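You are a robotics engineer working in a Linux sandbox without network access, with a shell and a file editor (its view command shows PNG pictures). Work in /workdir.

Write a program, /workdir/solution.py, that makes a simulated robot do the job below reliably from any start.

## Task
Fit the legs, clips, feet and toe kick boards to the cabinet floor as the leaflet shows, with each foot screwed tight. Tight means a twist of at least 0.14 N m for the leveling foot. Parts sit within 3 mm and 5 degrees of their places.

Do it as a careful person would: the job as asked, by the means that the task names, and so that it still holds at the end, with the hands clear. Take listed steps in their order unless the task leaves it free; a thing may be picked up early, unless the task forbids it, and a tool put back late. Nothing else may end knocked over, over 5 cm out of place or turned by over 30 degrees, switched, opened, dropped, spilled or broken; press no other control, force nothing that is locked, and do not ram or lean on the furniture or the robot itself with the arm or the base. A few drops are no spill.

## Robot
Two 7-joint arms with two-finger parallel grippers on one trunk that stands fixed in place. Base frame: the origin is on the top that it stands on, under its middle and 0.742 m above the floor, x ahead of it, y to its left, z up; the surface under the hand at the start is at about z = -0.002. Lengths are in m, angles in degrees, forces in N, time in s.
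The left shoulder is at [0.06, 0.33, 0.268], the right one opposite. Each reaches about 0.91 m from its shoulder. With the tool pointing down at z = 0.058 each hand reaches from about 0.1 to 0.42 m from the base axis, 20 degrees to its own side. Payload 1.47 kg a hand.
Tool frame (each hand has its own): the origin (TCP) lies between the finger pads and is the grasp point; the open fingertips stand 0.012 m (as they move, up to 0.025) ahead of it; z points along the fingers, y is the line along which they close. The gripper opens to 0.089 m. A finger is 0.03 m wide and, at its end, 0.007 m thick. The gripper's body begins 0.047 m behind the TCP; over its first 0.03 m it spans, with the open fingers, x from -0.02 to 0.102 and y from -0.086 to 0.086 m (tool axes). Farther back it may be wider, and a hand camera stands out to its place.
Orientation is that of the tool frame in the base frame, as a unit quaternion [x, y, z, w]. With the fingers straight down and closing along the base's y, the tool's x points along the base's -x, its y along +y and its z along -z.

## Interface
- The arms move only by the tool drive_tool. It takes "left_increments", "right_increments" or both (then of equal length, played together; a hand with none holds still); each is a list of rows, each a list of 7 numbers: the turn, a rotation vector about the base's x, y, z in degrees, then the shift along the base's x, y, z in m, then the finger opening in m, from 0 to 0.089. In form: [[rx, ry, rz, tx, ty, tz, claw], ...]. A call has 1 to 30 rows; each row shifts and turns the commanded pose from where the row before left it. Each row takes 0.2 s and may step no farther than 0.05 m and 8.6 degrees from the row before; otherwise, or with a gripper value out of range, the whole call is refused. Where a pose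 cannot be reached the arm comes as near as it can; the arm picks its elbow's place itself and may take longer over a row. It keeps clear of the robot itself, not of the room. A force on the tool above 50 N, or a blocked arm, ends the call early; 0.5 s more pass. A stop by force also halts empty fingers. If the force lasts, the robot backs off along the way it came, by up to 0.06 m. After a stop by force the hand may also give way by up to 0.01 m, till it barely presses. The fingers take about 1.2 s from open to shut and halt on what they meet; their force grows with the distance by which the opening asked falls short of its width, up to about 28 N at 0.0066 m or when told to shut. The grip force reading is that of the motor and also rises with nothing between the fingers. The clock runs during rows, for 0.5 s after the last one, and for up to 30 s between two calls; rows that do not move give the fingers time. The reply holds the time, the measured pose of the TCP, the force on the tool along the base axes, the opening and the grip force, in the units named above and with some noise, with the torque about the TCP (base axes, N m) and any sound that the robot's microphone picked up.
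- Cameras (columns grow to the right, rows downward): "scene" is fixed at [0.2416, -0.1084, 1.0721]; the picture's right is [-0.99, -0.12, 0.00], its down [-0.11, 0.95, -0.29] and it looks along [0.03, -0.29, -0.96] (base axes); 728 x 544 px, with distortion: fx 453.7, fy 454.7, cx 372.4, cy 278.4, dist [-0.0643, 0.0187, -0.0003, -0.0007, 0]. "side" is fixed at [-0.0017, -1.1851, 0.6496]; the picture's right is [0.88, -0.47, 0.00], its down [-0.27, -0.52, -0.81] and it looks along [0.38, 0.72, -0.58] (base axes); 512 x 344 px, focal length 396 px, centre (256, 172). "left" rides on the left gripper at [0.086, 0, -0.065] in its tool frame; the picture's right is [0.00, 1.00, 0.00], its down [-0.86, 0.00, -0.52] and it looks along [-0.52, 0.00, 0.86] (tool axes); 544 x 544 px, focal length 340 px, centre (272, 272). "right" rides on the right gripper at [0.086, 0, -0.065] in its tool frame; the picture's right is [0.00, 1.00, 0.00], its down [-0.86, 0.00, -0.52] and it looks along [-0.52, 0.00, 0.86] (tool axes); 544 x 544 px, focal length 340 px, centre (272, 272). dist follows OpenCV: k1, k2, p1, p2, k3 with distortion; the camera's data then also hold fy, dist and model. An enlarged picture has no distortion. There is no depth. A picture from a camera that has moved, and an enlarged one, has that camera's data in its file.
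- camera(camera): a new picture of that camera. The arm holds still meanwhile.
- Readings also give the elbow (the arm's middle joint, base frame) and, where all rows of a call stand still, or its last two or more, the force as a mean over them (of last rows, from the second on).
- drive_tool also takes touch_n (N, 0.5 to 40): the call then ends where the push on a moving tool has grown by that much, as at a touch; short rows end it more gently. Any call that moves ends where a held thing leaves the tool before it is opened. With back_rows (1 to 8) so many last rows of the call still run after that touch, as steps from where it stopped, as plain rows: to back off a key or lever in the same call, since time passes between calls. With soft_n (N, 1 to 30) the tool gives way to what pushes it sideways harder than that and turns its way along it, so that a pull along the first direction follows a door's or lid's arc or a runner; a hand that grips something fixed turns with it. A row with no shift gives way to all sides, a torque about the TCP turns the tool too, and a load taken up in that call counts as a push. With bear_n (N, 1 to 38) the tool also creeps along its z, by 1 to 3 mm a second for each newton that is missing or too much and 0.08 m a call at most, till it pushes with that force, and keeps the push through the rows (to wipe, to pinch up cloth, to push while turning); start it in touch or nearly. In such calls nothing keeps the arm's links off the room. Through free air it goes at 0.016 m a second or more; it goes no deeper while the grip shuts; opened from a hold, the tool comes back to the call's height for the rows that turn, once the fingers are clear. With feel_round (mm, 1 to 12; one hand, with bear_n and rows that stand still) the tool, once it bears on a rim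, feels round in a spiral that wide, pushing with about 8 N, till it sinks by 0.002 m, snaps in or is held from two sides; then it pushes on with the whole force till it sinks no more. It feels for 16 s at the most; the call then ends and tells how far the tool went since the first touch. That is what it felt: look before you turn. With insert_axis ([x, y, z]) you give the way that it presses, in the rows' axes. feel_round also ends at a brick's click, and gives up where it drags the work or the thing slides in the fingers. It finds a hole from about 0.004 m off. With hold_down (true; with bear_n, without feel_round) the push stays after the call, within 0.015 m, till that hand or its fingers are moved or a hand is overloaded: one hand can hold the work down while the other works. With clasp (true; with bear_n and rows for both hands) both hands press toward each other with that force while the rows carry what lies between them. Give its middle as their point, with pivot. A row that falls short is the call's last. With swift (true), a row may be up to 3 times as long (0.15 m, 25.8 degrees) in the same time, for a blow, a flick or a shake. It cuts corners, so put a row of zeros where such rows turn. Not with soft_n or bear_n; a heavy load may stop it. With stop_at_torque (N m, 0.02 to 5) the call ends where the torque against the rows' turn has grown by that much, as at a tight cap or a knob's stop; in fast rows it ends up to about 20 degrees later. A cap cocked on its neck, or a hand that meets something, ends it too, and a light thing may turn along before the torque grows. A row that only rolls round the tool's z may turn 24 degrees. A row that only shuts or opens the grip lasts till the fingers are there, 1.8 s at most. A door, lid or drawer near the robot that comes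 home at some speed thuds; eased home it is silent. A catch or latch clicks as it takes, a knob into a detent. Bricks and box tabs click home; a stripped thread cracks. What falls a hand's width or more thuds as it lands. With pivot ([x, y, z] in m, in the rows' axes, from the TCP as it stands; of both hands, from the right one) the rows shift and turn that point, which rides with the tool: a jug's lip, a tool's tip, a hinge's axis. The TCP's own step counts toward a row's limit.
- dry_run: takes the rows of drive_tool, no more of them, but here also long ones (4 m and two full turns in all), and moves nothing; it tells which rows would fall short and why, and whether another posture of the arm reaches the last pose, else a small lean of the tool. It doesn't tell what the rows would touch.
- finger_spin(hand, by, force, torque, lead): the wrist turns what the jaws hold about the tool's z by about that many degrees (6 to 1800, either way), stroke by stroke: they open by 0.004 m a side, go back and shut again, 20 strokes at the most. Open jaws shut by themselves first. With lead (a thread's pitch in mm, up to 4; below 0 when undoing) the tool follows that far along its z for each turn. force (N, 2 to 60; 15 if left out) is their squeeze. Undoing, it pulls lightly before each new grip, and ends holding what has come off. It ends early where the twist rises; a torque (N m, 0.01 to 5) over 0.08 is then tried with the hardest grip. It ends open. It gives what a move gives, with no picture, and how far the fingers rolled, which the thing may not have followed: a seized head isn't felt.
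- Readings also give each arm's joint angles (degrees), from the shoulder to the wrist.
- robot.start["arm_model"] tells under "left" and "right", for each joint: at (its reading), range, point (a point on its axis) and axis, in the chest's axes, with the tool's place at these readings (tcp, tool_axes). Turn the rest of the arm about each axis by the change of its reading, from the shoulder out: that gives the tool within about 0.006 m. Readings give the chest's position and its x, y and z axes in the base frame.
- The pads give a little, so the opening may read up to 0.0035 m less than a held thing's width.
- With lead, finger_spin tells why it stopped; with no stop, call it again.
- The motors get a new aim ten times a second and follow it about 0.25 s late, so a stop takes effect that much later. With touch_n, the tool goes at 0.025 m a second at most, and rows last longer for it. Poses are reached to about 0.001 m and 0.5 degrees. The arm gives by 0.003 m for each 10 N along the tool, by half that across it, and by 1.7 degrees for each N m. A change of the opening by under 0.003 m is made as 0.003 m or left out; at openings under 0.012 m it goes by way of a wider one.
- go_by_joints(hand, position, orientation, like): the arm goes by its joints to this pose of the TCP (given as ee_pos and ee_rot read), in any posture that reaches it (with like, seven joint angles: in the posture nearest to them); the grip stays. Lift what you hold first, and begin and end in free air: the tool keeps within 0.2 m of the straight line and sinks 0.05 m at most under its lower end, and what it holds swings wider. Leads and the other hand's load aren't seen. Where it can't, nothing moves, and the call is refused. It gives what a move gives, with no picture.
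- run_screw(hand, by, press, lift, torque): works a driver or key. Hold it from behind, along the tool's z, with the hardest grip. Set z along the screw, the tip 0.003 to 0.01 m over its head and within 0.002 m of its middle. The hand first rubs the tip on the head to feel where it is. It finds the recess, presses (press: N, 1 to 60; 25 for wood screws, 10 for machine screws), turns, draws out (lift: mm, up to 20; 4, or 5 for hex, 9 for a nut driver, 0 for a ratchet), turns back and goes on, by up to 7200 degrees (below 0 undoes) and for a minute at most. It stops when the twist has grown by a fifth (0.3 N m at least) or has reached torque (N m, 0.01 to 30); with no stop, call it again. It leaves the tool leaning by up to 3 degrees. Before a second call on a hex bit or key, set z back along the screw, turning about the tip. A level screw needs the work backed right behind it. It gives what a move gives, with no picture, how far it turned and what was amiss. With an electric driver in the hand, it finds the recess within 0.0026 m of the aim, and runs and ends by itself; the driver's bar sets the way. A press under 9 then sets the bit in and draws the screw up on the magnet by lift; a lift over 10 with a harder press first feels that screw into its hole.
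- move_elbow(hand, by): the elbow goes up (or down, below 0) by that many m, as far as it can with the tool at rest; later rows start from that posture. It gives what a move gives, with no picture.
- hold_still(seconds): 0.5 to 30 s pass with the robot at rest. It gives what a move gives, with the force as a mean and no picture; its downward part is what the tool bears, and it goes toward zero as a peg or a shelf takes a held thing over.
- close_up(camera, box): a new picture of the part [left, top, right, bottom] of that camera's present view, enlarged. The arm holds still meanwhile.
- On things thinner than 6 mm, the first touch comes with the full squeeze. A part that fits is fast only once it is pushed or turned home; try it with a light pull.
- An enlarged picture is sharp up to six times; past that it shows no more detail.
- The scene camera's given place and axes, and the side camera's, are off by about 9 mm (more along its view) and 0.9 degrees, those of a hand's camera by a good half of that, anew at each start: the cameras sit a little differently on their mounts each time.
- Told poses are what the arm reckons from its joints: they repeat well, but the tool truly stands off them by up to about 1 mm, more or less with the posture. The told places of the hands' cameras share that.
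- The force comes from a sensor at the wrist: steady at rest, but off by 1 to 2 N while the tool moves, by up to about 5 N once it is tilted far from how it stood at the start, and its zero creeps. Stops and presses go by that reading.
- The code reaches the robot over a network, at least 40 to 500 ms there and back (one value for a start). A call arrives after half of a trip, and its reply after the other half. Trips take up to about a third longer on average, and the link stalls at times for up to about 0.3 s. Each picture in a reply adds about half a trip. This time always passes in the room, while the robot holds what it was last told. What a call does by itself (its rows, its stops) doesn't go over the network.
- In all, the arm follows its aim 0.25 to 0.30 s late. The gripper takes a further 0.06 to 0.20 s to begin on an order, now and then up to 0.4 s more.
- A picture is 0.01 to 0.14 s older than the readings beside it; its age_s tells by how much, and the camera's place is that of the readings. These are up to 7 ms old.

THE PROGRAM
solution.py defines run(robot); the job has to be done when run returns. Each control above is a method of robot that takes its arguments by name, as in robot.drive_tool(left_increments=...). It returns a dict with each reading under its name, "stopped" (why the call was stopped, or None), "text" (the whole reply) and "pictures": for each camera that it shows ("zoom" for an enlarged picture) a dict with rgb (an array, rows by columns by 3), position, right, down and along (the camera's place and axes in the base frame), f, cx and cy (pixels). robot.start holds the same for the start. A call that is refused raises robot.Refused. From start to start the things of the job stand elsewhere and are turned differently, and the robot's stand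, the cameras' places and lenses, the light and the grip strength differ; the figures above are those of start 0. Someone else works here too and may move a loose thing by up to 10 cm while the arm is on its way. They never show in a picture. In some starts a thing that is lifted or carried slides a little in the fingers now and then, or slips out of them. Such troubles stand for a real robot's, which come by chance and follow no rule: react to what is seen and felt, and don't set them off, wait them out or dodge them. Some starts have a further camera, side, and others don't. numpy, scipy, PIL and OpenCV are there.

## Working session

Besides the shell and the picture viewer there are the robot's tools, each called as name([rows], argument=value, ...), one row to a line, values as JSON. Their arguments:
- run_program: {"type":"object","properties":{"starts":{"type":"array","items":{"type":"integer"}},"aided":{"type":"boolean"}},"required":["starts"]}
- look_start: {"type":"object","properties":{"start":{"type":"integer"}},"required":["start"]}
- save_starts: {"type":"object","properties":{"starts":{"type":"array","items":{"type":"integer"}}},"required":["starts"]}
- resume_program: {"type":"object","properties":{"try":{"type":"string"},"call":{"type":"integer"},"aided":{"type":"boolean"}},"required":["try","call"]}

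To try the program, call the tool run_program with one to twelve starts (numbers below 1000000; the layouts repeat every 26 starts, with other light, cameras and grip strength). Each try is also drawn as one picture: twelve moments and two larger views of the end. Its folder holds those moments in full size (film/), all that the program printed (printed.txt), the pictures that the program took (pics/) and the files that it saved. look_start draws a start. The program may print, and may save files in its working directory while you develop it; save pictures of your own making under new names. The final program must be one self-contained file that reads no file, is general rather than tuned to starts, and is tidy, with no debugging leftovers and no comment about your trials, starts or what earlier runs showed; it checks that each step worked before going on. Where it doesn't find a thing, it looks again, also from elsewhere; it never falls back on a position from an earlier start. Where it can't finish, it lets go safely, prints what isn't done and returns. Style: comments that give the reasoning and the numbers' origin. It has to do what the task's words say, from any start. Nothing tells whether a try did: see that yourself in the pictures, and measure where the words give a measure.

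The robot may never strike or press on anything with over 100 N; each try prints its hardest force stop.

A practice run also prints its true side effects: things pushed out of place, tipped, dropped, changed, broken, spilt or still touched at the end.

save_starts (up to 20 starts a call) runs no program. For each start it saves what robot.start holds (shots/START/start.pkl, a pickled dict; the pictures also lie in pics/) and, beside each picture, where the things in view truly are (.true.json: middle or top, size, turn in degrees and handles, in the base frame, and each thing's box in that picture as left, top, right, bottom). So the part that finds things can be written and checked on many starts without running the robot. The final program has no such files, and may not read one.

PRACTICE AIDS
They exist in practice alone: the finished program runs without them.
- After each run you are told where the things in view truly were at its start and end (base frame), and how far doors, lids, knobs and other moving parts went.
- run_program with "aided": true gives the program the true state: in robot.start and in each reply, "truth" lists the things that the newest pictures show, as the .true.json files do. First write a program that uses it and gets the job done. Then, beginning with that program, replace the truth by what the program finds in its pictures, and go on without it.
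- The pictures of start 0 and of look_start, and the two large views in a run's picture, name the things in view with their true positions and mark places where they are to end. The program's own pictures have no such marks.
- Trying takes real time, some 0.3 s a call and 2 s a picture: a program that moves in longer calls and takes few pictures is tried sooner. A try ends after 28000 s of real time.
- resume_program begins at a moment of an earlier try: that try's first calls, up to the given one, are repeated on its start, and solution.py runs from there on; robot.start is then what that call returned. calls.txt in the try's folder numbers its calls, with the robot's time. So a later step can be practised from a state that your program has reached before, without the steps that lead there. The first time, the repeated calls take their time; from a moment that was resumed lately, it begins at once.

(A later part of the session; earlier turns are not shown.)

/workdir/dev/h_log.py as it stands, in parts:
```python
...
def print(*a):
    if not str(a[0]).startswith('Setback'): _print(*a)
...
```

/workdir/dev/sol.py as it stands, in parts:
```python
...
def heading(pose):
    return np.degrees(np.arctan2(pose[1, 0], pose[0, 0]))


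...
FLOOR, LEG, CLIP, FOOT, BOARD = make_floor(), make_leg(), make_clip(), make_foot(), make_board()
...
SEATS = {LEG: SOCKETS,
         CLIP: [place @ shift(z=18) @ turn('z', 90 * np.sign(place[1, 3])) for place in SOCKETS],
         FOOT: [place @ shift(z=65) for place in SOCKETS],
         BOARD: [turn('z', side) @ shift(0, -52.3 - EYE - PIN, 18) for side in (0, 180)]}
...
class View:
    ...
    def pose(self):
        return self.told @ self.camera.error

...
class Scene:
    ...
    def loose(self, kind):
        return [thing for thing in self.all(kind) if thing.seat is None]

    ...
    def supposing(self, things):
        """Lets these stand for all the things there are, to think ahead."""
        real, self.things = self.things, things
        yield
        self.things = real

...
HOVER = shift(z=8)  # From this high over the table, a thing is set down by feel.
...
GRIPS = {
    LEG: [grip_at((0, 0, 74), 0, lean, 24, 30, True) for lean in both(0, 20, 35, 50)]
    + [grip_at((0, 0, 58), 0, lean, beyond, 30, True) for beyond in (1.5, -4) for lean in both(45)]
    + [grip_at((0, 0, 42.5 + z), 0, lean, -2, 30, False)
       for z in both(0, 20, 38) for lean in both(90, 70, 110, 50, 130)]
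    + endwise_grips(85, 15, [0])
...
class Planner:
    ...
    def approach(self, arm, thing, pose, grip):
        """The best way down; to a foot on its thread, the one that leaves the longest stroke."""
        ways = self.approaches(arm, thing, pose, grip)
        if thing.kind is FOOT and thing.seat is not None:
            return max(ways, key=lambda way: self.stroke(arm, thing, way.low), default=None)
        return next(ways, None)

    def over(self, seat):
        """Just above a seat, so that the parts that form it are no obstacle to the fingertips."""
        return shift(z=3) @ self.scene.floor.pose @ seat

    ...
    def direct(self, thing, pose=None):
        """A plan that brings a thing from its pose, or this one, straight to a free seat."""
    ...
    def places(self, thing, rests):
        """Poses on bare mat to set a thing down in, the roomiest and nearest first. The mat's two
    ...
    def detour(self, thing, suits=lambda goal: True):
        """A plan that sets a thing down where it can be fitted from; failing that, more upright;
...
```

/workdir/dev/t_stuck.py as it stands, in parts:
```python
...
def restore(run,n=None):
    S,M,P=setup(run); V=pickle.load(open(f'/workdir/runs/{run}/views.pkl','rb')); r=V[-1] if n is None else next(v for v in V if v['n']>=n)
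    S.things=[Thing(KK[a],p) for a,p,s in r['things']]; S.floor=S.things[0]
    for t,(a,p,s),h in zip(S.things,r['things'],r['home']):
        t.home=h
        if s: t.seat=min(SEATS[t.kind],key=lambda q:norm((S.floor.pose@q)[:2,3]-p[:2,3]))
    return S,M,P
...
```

```bash
cd /workdir && cat src/45_scene.py src/60_looking.py
```

```text
# ---------------------------------------------------------------- what is where

# What stands on the table at the robot's own place, sized from pictures: the camera pole with
# its foot and bracket, and each arm's flange and cable plug.
FIXTURES = [cylinder(104, -20, 48, -5), box(185, 56, -20, 104, -30),
            cylinder(46, 0, 1000).at(shift(-8, 0, 100) @ turn('y', -11.7))]
FIXTURES += [block for y in (-330, 330)
             for block in (cylinder(128, -20, 25, 60, y), box(70, 70, -20, 110, -5, y))]

IN_REACH = (-160, -1200), (560, 1200)  # As far as the arms get with the tool down.
SPREAD = 640  # The work mat reaches this far to either side of the cabinet floor.
CONVINCING = 0.3  # Real things match by 0.4 to 0.8, chance likenesses by less than this.
ON_TABLE = 1, 1, 0, 0, 0, 1  # In which of the six ways a thing on the table can be off.


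class Scene:
    """The things on the table, as last seen."""

    def __init__(self):
        self.things = []
        self.table = 0.0
        self.floor = self.mat = None
        self.hints = {}  # For each kind, where the last search saw something faintly like it.
        self.unseen = [box(600, 2400, 0, 275, 740)]  # Room for leaflets, till they are found.

    def all(self, kind):
        return [thing for thing in self.things if thing.kind is kind]

    def loose(self, kind):
        return [thing for thing in self.all(kind) if thing.seat is None]

    def free_seats(self, kind):
        return [seat for seat in SEATS[kind]
                if not any(thing.seat is seat for thing in self.things)]

    def blocks(self, *without):
        return FIXTURES + self.unseen + [block for thing in self.things if thing not in without
                                         for block in thing.blocks()]

    def obstacles(self, *without):
        return self.blocks(*without) + [box(3000, 3000, -99, self.table - 1)]

    def skyline(self, *without, top=np.inf):
        """What long moves avoid: also the height of a board all over, since things get moved."""
        return self.blocks(*without) + [box(3000, 3000, -99, min(self.table + 100, top))]

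    def gap(self, thing, pose):
        """How far a thing at this pose would be from all others."""
        skin = apply(pose, thing.kind.skin)
        return clearance(skin[None], np.zeros(len(skin)), self.blocks(thing))[0]

    @contextlib.contextmanager
    def supposing(self, things):
        """Lets these stand for all the things there are, to think ahead."""
        real, self.things = self.things, things
        yield
        self.things = real

    def area(self):
        """Two corners of the part of the table that goes with the cabinet floor."""
        return np.clip(square(self.floor.middle(), SPREAD), *IN_REACH)

    def height(self, thing):
        """How far a part that is set in stands above its seat."""
        return thing.pose[2, 3] - self.floor.pose[2, 3] - thing.seat[2, 3]

    def upon_table(self, kind, pose):
        """A fit may sink a thing into the table by a mm or two, where no finger could follow."""
        return shift(z=max(self.table - apply(pose, kind.skin)[:, 2].min(), 0)) @ pose

    def on_work(self, thing):
        """Whether some of a thing lies over the cabinet floor."""
        skin = apply(inv(self.floor.pose) @ thing.pose, thing.kind.skin)
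        return (np.abs(skin[:, :2]) < FLOOR.blocks[0].half[:2]).all(1).any()

    def forget(self, thing):
        """Drops a thing, and with a fitted one those that were on top of it."""
        self.things = [other for other in self.things if other is not thing and (
            thing.seat is None or other.seat is None or other.seat[2, 3] < thing.seat[2, 3]
            or not np.allclose(other.seat[:2, 3], thing.seat[:2, 3]))]

    def move(self, thing, pose):
        for fitted in self.things if thing is self.floor else ():
            if fitted.seat is not None:
                fitted.pose = pose @ inv(thing.pose) @ fitted.pose
        thing.pose = pose

    def tell_way_round(self, thing, views):
        """Flips the pose of a leg or board, if the views have shown it that way round by more than
        a hint. Old evidence is capped, so that one plain view from close by outweighs it."""
        def evidence(pose):
            weigh = hole_evidence if thing.kind is LEG else trim_evidence
            return weigh(pose, views, self.blocks(thing))

        if thing.kind.flips:
            other = max((thing.pose @ flip for flip in thing.kind.flips), key=evidence)
            thing.sure = min(thing.sure, 2) + evidence(thing.pose) - evidence(other)
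            if thing.sure < -0.3:
                thing.pose, thing.sure, thing.seat, thing.home = other, -thing.sure, None, False

    def confirm(self, thing, views):
        """Whether the views show a thing about where it was; if so, its pose is updated."""
        kind, blocks = thing.kind, self.blocks(thing)
        if thing.seat is None:
            score, pose = settle(kind, thing.pose, views, blocks)
        else:
            score, pose = settle_over(kind, self.floor.pose, thing.seat, views, blocks)
        if score > CONVINCING:
            self.move(thing, self.upon_table(kind, pose))
            self.tell_way_round(thing, views)
            thing.home = thing.home and self.height(thing) < 4.5  # Heights are seen to 2 mm.
        # Fitted parts hide and shade each other, and one that was felt home needs less proof.
        return score > CONVINCING / (1 + thing.home)

    def sightings(self, thing, views):
        """How many of the views are near enough to a thing, and would show most of its top."""
        tops = thing.kind.tops(thing.kind.colour, thing.pose, thing.pose[:3, 3] + ABOVE)
        return sum(view.sees(tops, self.blocks(thing)).mean() > 0.6
                   for view in views if apart(view.pose(), thing.pose) < 600)

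    def refresh(self, views, area):
        """Drops what the views ought to show and don't, and searches for all that is missing."""
        floor = self.floor
        if not self.confirm(floor, views) and self.sightings(floor, views) > 1:
            near = square(floor.middle(), 150)
            for pose in next(guesses(FLOOR, views, [], self.table, near, FLOOR.rests))[:1]:
                score, pose = settle(FLOOR, pose, views, FIXTURES)
                if score > CONVINCING:
                    self.move(floor, pose @ turn('z', 180 * (pose[:, 0] @ floor.pose[:, 0] < 0)))
        racks = self.all(STAND) + self.all(HOLDER)
        for thing in list(self.things):
            # A fitted clip is mostly hidden, but it can go nowhere without its leg.
            stays = thing.kind in (FLOOR, LEAFLET) or (thing.kind is CLIP and thing.home)
            if not stays and self.sightings(thing, views) > 1 and not self.confirm(thing, views):
                self.forget(thing)
        for kind in SEATS:
            for seat in self.free_seats(kind):
                thing = Thing(kind, floor.pose @ seat)
                thing.seat = seat
                if self.lacks(kind) and self.confirm(thing, views):
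                    self.things.append(thing)
                    if thing.seat is not None and self.height(thing) > ENTRY[kind] - 2:
                        thing.seat = None  # It only lies on the rim.
        for kind in BOARD, STAND, HOLDER, LEG, CLIP, FOOT:
            self.search(kind, views, area, fallen=kind in SEATS)
        for rack in racks:  # One that hasn't turned up elsewhere lies under a fallen board.
            if rack not in self.things and self.lacks(rack.kind):
                self.things.append(rack)

    def lacks(self, kind):
        return kind.count - len(self.all(kind))

    def taken(self, kind, pose):
        """Whether a known thing is already where this one would be."""
        tops = kind.tops(kind.colour, pose, pose[:3, 3] + ABOVE)
        alike = [block for thing in self.all(kind) for block in thing.blocks()]
        return (np.mean(clearance(tops[:, None], np.zeros(1), self.blocks()) < 2) > 0.3
                or np.mean(clearance(apply(pose, kind.skin)[:, None], np.zeros(1), alike) < 1) > 0.05)

    def lying(self, kind, views, area):
        """The likeliest poses, each after its match, for a thing that lies on the table."""
        blocks = self.blocks()
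        for poses in guesses(kind, views, self.things, self.table, area, kind.rests):
            poses = [pose for pose in poses if not self.taken(kind, pose)][:15]
            poses[1:] = sorted(poses[1:], key=lambda pose: -match(kind, pose, views, blocks, True))
            for pose in poses[:self.lacks(kind) + 2]:
                best = settle(kind, pose, views, blocks)
                for twin in kind.twins if best[0] > CONVINCING / 2 else ():
                    if apply(best[1] @ twin, kind.skin)[:, 2].min() > self.table - 5:
                        best = max(best, settle(kind, best[1] @ twin, views, blocks), key=first)
                yield best

    def leaning(self, kind, views, area):
        """The same for a part that leans on something or lies on top of it: on stand, cabinet
        floor or holder (17 to 26 mm high), on a socket (39) or flat on a fitted leg (106)."""
        rests = [shift(z=level) @ rest for level in (0, 21, 39) for rest in kind.leanings]
        rests.append(shift(z=106) @ rests[0])
        blocks = self.blocks()
        poses = [pose for each in guesses(kind, views, self.things, self.table, area, rests)
                 for pose in each[:3] if not self.taken(kind, pose)]
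        poses.sort(key=lambda pose: -match(kind, pose, views, blocks, rough=True))
        return [lean(kind, pose, views, blocks) for pose in poses[:8]]

    def search(self, kind, views, area, fallen=False, least=CONVINCING):
        """Adds the things of a kind that the views show and that aren't known yet."""
        lacking = None
        while self.lacks(kind) not in (0, lacking):  # Clear finds may crowd out faint ones.
            lacking, found = self.lacks(kind), list(self.lying(kind, views, area))
            found += self.leaning(kind, views, area) if fallen else []
            self.hints[kind] = []
            for score, pose in sorted(found, key=first, reverse=True):
                if score < CONVINCING / 2 or not self.lacks(kind) or self.taken(kind, pose):
                    continue
                thing = Thing(kind, self.upon_table(kind, pose))
                if score > least:
                    self.things.append(thing)
                    self.tell_way_round(thing, views)
                elif all(norm(hint - thing.middle()) > 150 for hint in self.hints[kind]):
                    self.hints[kind].append(thing.middle())


def hole_evidence(pose, views, blocks):
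    """How much the views speak for a hole in a leg's upper end (above 0), or against it."""
    grid = np.mgrid[-4:5:4, -11:12:2, 85:86].reshape(3, -1).T
    evidence = 0
    for view in views:
        sight = apply(inv(pose), view.pose()[:3, 3])[0] - [0, 0, 85]
        pixels = 16 * view.f * sight[2] / (sight @ sight)  # The narrow way across the 16 mm hole.
        # Three lines across the end face, square to the line of sight.
        points = apply(pose @ turn('z', 90 * (abs(sight[1]) > abs(sight[0]))), grid)
        if pixels > 4 and view.sees(points, blocks).all():
            tone = view.brightness(points.reshape(3, -1, 3)).mean(0)
            tone -= np.linspace(tone[:2].mean(), tone[-2:].mean(), len(tone))
            # The log brightness wavers by about 0.04 across a plain end, and by 0.3 across a hole.
            evidence += min(10 * np.ptp(tone) - 1.4, 1) * min(pixels / 8, 4)
    return evidence


def trim_evidence(pose, views, blocks):
    """The same for a board's gold stripe and steel brackets being where this pose has them."""
    evidence = 0
    for view in views:
        signs = list(view.marks(BOARD, 'gold', pose, blocks))
        for point in BOARD.tops('steel', pose, view.pose()[:3, 3]):
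            points = point + np.outer((0, -11, 11), pose[:3, 0])
            if view.sees(points, blocks).all():
                # A lit board can be as bright as shaded steel, so the steel is held against what
                # lies beside it: its log brightness is 0.4 to 1.2 higher.
                steel, *beside = view.brightness(points[None])[0]
                signs.append(np.clip(2 * (steel - max(beside)), 0, 1))
        # Places without the trim give signs of about 0.1, those with it 0.7 and more.
        evidence += np.sum(np.subtract(signs, 0.3)) * min(200 / apart(view.pose(), pose), 1)
    return evidence


def settle(kind, pose, views, blocks):
    """From a rough pose on the table to the best one near it; returns its match first."""
    reaches = kind.grain * np.array([2, 1.5, 1, 0.5, 0.3])
    pose = fit(kind, pose, views, blocks, 3 * np.array(ON_TABLE) + 0.003, reaches)
    score = match(kind, pose, views, blocks)
    if kind in SEATS and score > CONVINCING / 2 and len(views) > 2:
        return max((score, pose), lean(kind, pose, views, blocks), key=first)
    return score, pose


def lean(kind, pose, views, blocks):
    """The same for a part that may lean on something. With three more ways to fit it always
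    matches a bit better, so its match is marked down."""
    pose = fit(kind, pose, views, blocks, [6] * 6, kind.grain * np.array([2, 2, 1.5, 1, 0.5, 0.3]))
    return match(kind, pose, views, blocks) / 1.15, pose


def settle_over(kind, floor, seat, views, blocks):
    """The same for a part in its seat, or anywhere on the straight way into it. A leg has play in
    its socket, so it may lean by a few degrees with all that it bears."""
    start = max((floor @ seat @ shift(z=height) for height in range(0, ENTRY[kind], 4)),
                key=lambda pose: match(kind, pose, views, blocks, rough=True))
    pose = fit(kind, start, views, blocks, (0.3, 0.3, 1, 0.003, 0.003, 1), (5, 3, 2, 1, 1))
    if match(kind, pose, views, blocks) < CONVINCING and len(views) > 2:
        pose = fit(kind, start, views, blocks, (0.1, 0.1, 1, 1, 1, 1), (8, 5, 3, 2, 1, 1),
                   floor @ shift(*seat[:2, 3], 21))
        pose = pose if pose[2, 2] > np.cos(np.radians(5)) else start
    return match(kind, pose, views, blocks), pose


def square(point, half):
    return point[:2] - half, point[:2] + half
# ---------------------------------------------------------------- looking

# Places for the hand cameras (x, y, z) with the tool's yaw and lean. Between them they show all
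# that the arms can reach from at least three sides, also behind boards and beside the arms' feet.
STATIONS = {
    'right': [(110, -660, 430, -90, 20), (330, -770, 450, -130, 20), (320, -610, 420, 170, 20),
              (540, -640, 520, -100, 20), (520, -380, 520, -20, 20), (320, -460, 420, 0, 15),
              (320, -290, 420, 70, 20), (320, -120, 420, 150, 20), (170, -90, 430, 90, 15)],
    'left': [(300, 450, 450, 20, 20), (500, 270, 520, 90, 20), (330, 200, 420, 0, 15),
             (170, 90, 430, -90, 15), (320, 40, 420, -170, 20), (480, -40, 520, -90, 20),
             (290, -200, 430, -10, 20)]}
# Further ones for work that lies far out to a side, given for the left.
OUTPOSTS = [(330, 900, 430, 30, 20), (190, 1030, 420, 90, 15), (60, 900, 420, 160, 20)]


class Watcher:
    """Keeps the scene up to date. Only the hand cameras are used: they show finer detail than the
    fixed ones, and their errors can be measured by turning them."""

    def __init__(self, scene, mover):
        self.mover, self.scene = mover, scene
        self.cameras = {arm: Camera(mover.robot.start['pictures'][arm.name], arm.tool)
                        for arm in mover.arms}

    def picture(self, arm):
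        picture = self.mover.call('camera', camera=arm.name)['pictures'][arm.name]
        return View(picture, self.cameras[arm],
                    np.vstack([each.balls() for each in self.mover.arms]))

    def visit(self, arm, tools):
        """The views with the tool at those of these poses that it can get to."""
        views = []
        for tool in tools:
            found = self.mover.reach(arm, [tool], arm.load(), self.scene.skyline(arm.held))
            if found:
                with contextlib.suppress(Refusal):
                    self.mover.travel(arm, found[0][0])
                    views.append(self.picture(arm))
        return views

    def call_at(self, arm, stations):
        back = shift(*-self.cameras[arm].mount[:3, 3])
        return self.visit(arm, [shift(x, y, z) @ down(yaw, lean) @ back
                                for x, y, z, yaw, lean in stations])

    def sweep(self):
        """Views of the table in front of the robot."""
        return [view for arm in self.mover.arms[::-1]
                for view in self.call_at(arm, STATIONS[arm.name])]

    def outskirts(self):
        """Views of the work mat's end, if it lies beyond what a sweep shows well."""
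        y = self.scene.floor.pose[1, 3]
        arm = self.mover.arms[int(y > 0)]
        return self.call_at(arm, [np.multiply(outpost, [1, arm.side, 1, arm.side, 1])
                                  for outpost in OUTPOSTS if outpost[1] < abs(y) + SPREAD - 100])

    def map_mat(self, views):
        """Points on the table, each with how far the work mat reaches all round it. What shows in
        another colour, and isn't a part, may be tape or someone else's."""
        (_, right), (far, left) = self.scene.area()
        grid = np.dstack(np.mgrid[40:far:10, right:left:10, 0:1]) + [0, 0, self.scene.table]
        points = grid.reshape(-1, 3)
        parts = [block for kind in SEATS for part in self.scene.all(kind) for block in part.blocks()]
        mat = bare(points, views) | (clearance(points[:, None], np.zeros(1), parts) < 20)
        depth = distance_transform_edt(np.pad(mat.reshape(grid.shape[:2]), 1), 10)[1:-1, 1:-1]
        return np.c_[points, depth.ravel()]

    def gaps_in_row(self, views):
        """Leaflets are propped up in a row behind the work, from the table's right end on. Wherever
        in that row neither a leaflet nor the bare mat was seen, there may be one more."""
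        row = sorted(leaflet.pose[1::-1, 3].tolist() for leaflet in self.scene.all(LEAFLET))
        right = self.scene.mat[self.scene.mat[:, 3] > 10, 1].min()
        for y in np.arange(right + 120, IN_REACH[1][1], 60):
            x = np.interp(y, *np.transpose(row)) if row else IN_REACH[1][0]
            strip = np.linspace((x - 80, y, 0), (x + 80, y, 0), 9)
            if all(abs(y - at) > 250 for at, _ in row) and bare(strip, views).mean() < 0.3:
                yield box(240, 90, 0, 275, x, y)

    def facing(self, arm, point, distance, yaw, lean):
        """The tool's pose that brings a point above the picture's middle, clear of the fingers."""
        ahead = apply(self.cameras[arm].mount, distance * np.array([0, -0.25, 1]))[0]
        return shift(*point) @ down(yaw, lean) @ shift(*-ahead)

    def around(self, arm, point, distance, count):
        """Views of a point from up to `count` sides that differ as much as they can."""
        options = []
        for lean, yaw in itertools.product((0, -20), range(0, 360, 30)):
            tool = self.facing(arm, point, distance, yaw, lean)
            found = self.mover.reach(arm, [tool], arm.load(), self.scene.skyline(arm.held))
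            if found and found[1] > TRAVEL_ROOM / 2:
                options.append((found[0][0, 6], tool))
        chosen = options[:1]
        while len(chosen) < min(count, len(options)):
            chosen.append(max(options, key=lambda option: min(
                norm(step_to(option[1], tool)[3:]) for _, tool in chosen)))
        chosen.sort(key=first, reverse=bool(arm.joints[6] > 0))
        return self.visit(arm, [tool for _, tool in chosen])

    def look_round(self, point):
        """Brings the scene up to date near a point. Returns the views."""
        views = []
        for arm in sorted(self.mover.arms, key=lambda arm: norm(arm.tool[:3, 3] - point)):
            if len(views) < 3:
                views += self.around(arm, point, 400, 4)
        if views:
            self.scene.refresh(views, square(point, 260))
        return views

    def follow_hints(self):
        """Has a closer look at what may be a missing part."""
        for kind, hints in list(self.scene.hints.items()):
            for hint in hints[:2]:
                if kind in SEATS and self.scene.lacks(kind):
                    self.look_round(hint)

    def look_again(self, point):
        """Looks round a point and then, if a part is still missing, at the whole table."""
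        views = self.look_round(point)
        if any(map(self.scene.lacks, SEATS)):
            self.scene.refresh(views + self.outskirts() + self.sweep(), self.scene.area())
            self.follow_hints()
        for leg in self.scene.loose(LEG):
            # The hole of a leg that has fallen shows only from beyond its end.
            yaw = np.degrees(np.arctan2(leg.pose[1, 2], leg.pose[0, 2]))
            for side, arm in itertools.product((0, 180, 40, 140, 220, 320), self.mover.arms):
                if leg.sure < 1 and leg.pose[2, 2] < 0.9:
                    tool = self.facing(arm, leg.middle(), 280, yaw + side, -22)
                    self.scene.tell_way_round(leg, self.visit(arm, [tool]))

    def feel_table(self):
        """The table's height, from a touch on a bare place of the 18 mm cabinet floor."""
        places = (0, 0), (0, 80), (0, -80), (100, 0), (-100, 0)
        for place, arm, yaw in itertools.product(places, self.mover.arms, range(0, 360, 30)):
            tool = self.scene.floor.pose @ shift(*place, 18 + fingertip(0)) @ down(yaw)
            found = self.mover.reach(arm, [shift(z=140) @ tool, shift(z=18) @ tool], hand_balls(0),
                                     self.scene.obstacles())
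            if found and found[1] > TRAVEL_ROOM / 2:
                self.mover.travel(arm, found[0][0])
                arm.opening = 0
                self.mover.drive(arm, shift(z=18) @ tool, pace=15)
                if not self.mover.rise(arm, -36, pace=2, touch_n=3):
                    raise Setback('the cabinet floor was not felt where it was seen')
                height = arm.tool[2, 3] - fingertip(0) - 18
                self.mover.rise(arm, 140)
                self.mover.fingers(arm, WIDEST)
                return height
        raise Setback('the cabinet floor is out of reach')

    def calibrate(self, views):
        """Fits the cabinet floor and both cameras' errors at once: no other errors make one pose
        agree with views from all sides."""
        floor = self.scene.floor
        floor.pose = fit(FLOOR, floor.pose, views, FIXTURES, (20, 20, 0.003, 0.003, 0.003, 5),
                         (16, 12, 8, 5, 3, 2, 1, 1), cameras=list(self.cameras.values()))
        self.scene.table = floor.pose[2, 3]

    def survey(self):
        """Finds the cabinet floor, the cameras' errors, the table's height and all the things."""
        scene = self.scene
        views = self.sweep()
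        rough = next(guesses(FLOOR, views, [], scene.table, IN_REACH, FLOOR.rests))
        if not rough:
            raise Setback('the cabinet floor is not to be seen')
        scene.floor = Thing(FLOOR, rough[0])
        scene.things = [scene.floor]
        self.calibrate(views)
        views += self.outskirts()
        for arm in self.mover.arms[::-1]:
            views += self.around(arm, scene.floor.middle(), 290, 4)
        # A camera that sits higher on the hand looks just like a lower table; a touch tells which.
        scene.floor.pose[2, 3] = self.feel_table()
        self.calibrate(views)
        if match(FLOOR, scene.floor.pose, views, FIXTURES) < CONVINCING:
            raise Setback('the views of the cabinet floor do not agree')
        for view in views:
            view.mark_robot()
        scene.unseen = []
        # Print is full of edges, so chance likenesses of a leaflet match by up to 0.4.
        scene.search(LEAFLET, views, ((400, -1100), (800, 900)), least=0.4)
        for kind in BOARD, STAND, HOLDER, LEG, CLIP, FOOT:
            scene.search(kind, views, scene.area())
        scene.mat = self.map_mat(views)
        scene.unseen = list(self.gaps_in_row(views))
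        self.follow_hints()
```

View /workdir/runs/052_start316/film.png

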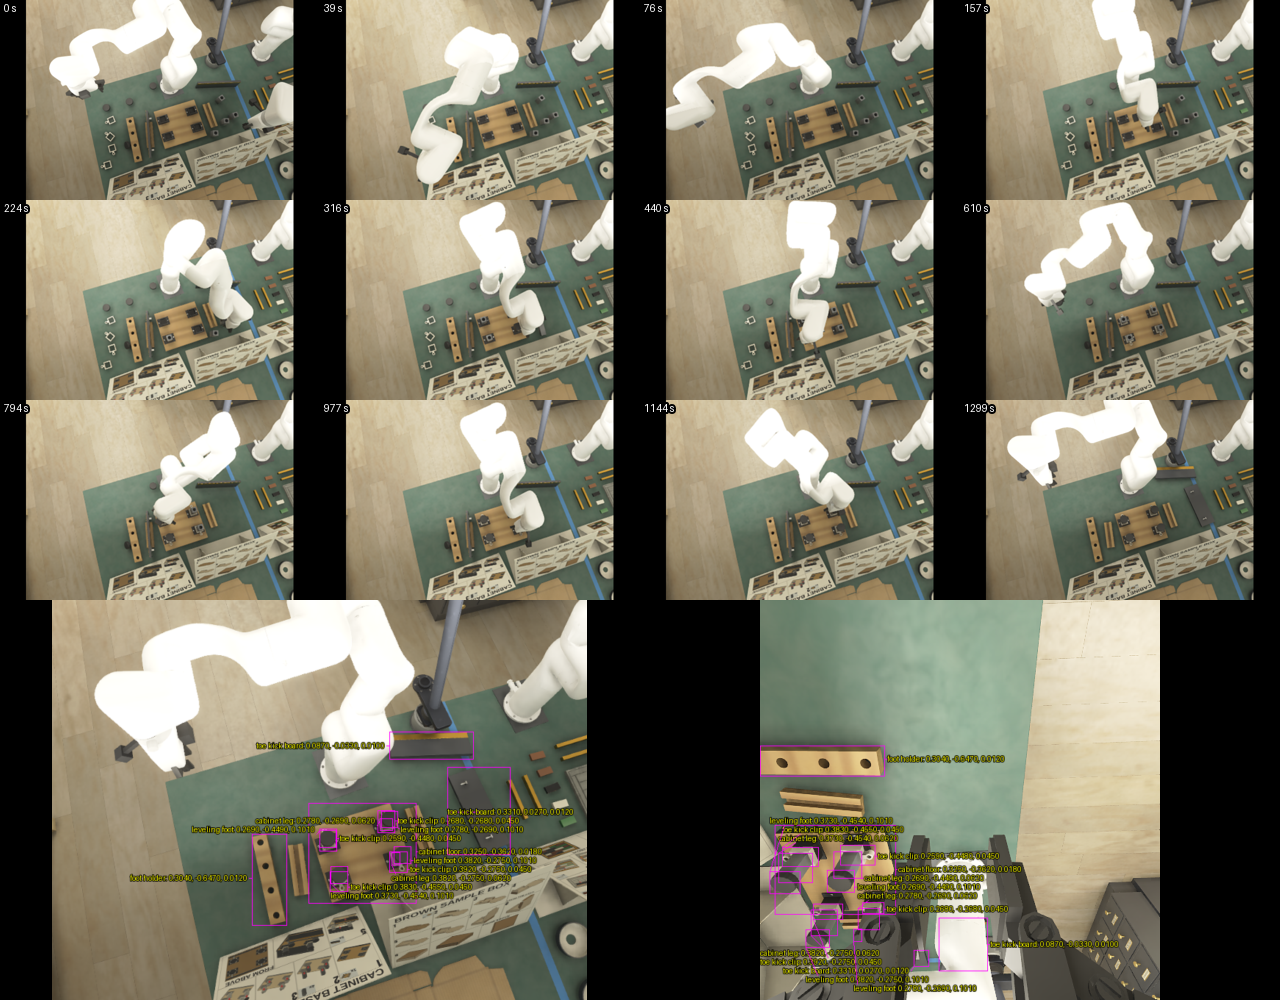

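```bash
cd /workdir && cat runs/052_start316/printed.txt | tail -20; cat > /tmp/t1.py <<'E'
import sys; sys.path.insert(0,'/workdir/dev')
from t_stuck import *
S,M,P=restore('052_start316',626)
for t in S.things: print(t.kind.name,t.pose[:3,3].round(),round(heading(t.pose)),t.pose[2,2].round(2),t.seat is not None)
L=[a for a in M.arms if a.name=='left'][0]
b=min(S.loose(BOARD),key=lambda t:t.pose[2,2]); o=max(S.loose(BOARD),key=lambda t:t.pose[2,2])
for g in GRIPS[BOARD][:2]:
    print([bool(P.approach(L,b,P.over(s),g)) for s in SEATS[BOARD]])
print('other direct',P.direct(o)); p=P.detour(o); print(p and (p.arm.name,p.goal[:3,3]))
for th in S.things,[t for t in S.things if t is not o]:
    with S.supposing(th):
        pl=list(P.places(b,BOARD.layings[:1])); print(len(pl),[(g[:2,3].round(),bool(P.approach(L,b,HOVER@g,GRIPS[BOARD][0]))) for g in pl][:40])
E
python3 /tmp/t1.py
```

```text
Not fitted: board (2 of them).
cabinet floor [ 326. -361.   -1.] 87 1.0 False
leaflet [ 565. -640.   -1.] -90 1.0 False
leaflet [ 579. -186.   -1.] 87 1.0 False
leaflet [607. 274.  -1.] -93 1.0 False
board [170. -60.   0.] 72 1.0 False
board stand [ 327. -172.   -1.] 177 1.0 False
foot holder [ 304. -647.   -1.] 84 1.0 False
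leg [ 373. -454.   20.] 87 1.0 True
leg [ 269. -449.   21.] 87 1.0 True
leg [ 382. -274.   20.] 87 1.0 True
clip [ 373. -453.   38.] -3 1.0 True
clip [ 269. -449.   38.] 177 1.0 True
clip [ 382. -273.   38.] -3 1.0 True
clip [ 278. -268.   39.] 177 1.0 True
foot [ 373. -454.   84.] 87 1.0 True
foot [ 269. -449.   84.] 87 1.0 True
foot [ 382. -274.   85.] 87 1.0 True
foot [ 278. -269.   85.] 87 1.0 True
leg [ 279. -269.   21.] 87 1.0 True
board [ 330. -574.   25.] -2 0.09 False
board stand [ 310. -556.   -1.] 168 1.0 False
[False, False]
[False, False]
other direct Plan(thing=<sol.Thing object at 0x7fb3c775d9d0>, arm=<sol.Arm object at 0x7fb3cabe7230>, grip=Grip(tool=array([[ 1.  ,  0.  ,  0.  ,  0.  ],
       [ 0.  , -1.  , -0.  ,  0.  ],
       [ 0.  ,  0.  , -1.  , 85.59],
       [ 0.  ,  0.  ,  0.  ,  1.  ]]), width=12, fits=True), goal=array([[   1. ,    0. ,    0. ,    0. ],
       [   0. ,    1. ,    0. , -101.3],
       [   0. ,    0. ,    1. ,   18. ],
       [   0. ,    0. ,    0. ,    1. ]]))
('right', array([220.  ,   0.75,  -0.87]))
15 [(array([  97., -562.]), False), (array([  83., -562.]), False), (array([  97., -642.]), False), (array([  83., -642.]), False), (array([ 240., -839.]), False), (array([ 240., -825.]), False), (array([ 310., -829.]), False), (array([ 310., -815.]), False), (array([ 200., -779.]), False), (array([ 205., -767.]), False), (array([ 200., -765.]), False), (array([ 270., -769.]), False), (array([ 270., -755.]), False), (array([ 165., -707.]), False), (array([ 155., -717.]), False)]
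30 [(array([220.,   1.]), True), (array([220.,  15.]), True), (array([213.,   8.]), True), (array([  97., -562.]), False), (array([  83., -562.]), False), (array([280., -39.]), True), (array([280., -25.]), True), (array([ 147., -112.]), True), (array([ 133., -112.]), True), (array([  97., -642.]), False), (array([  83., -642.]), False), (array([ 240., -839.]), False), (array([ 240., -825.]), False), (array([ 310., -829.]), False), (array([ 310., -815.]), False), (array([230., 111.]), True), (array([230., 125.]), True), (array([ 200., -779.]), False), (array([ 205., -767.]), False), (array([ 200., -765.]), False), (array([ 270., -769.]), False), (array([ 270., -755.]), False), (array([330., -89.]), True), (array([330., -75.]), True), (array([ 165., -707.]), False), (array([ 155., -717.]), False), (array([240., -99.]), True), (array([245., -97.]), True), (array([240., -85.]), True), (array([235., -87.]), True)]
```

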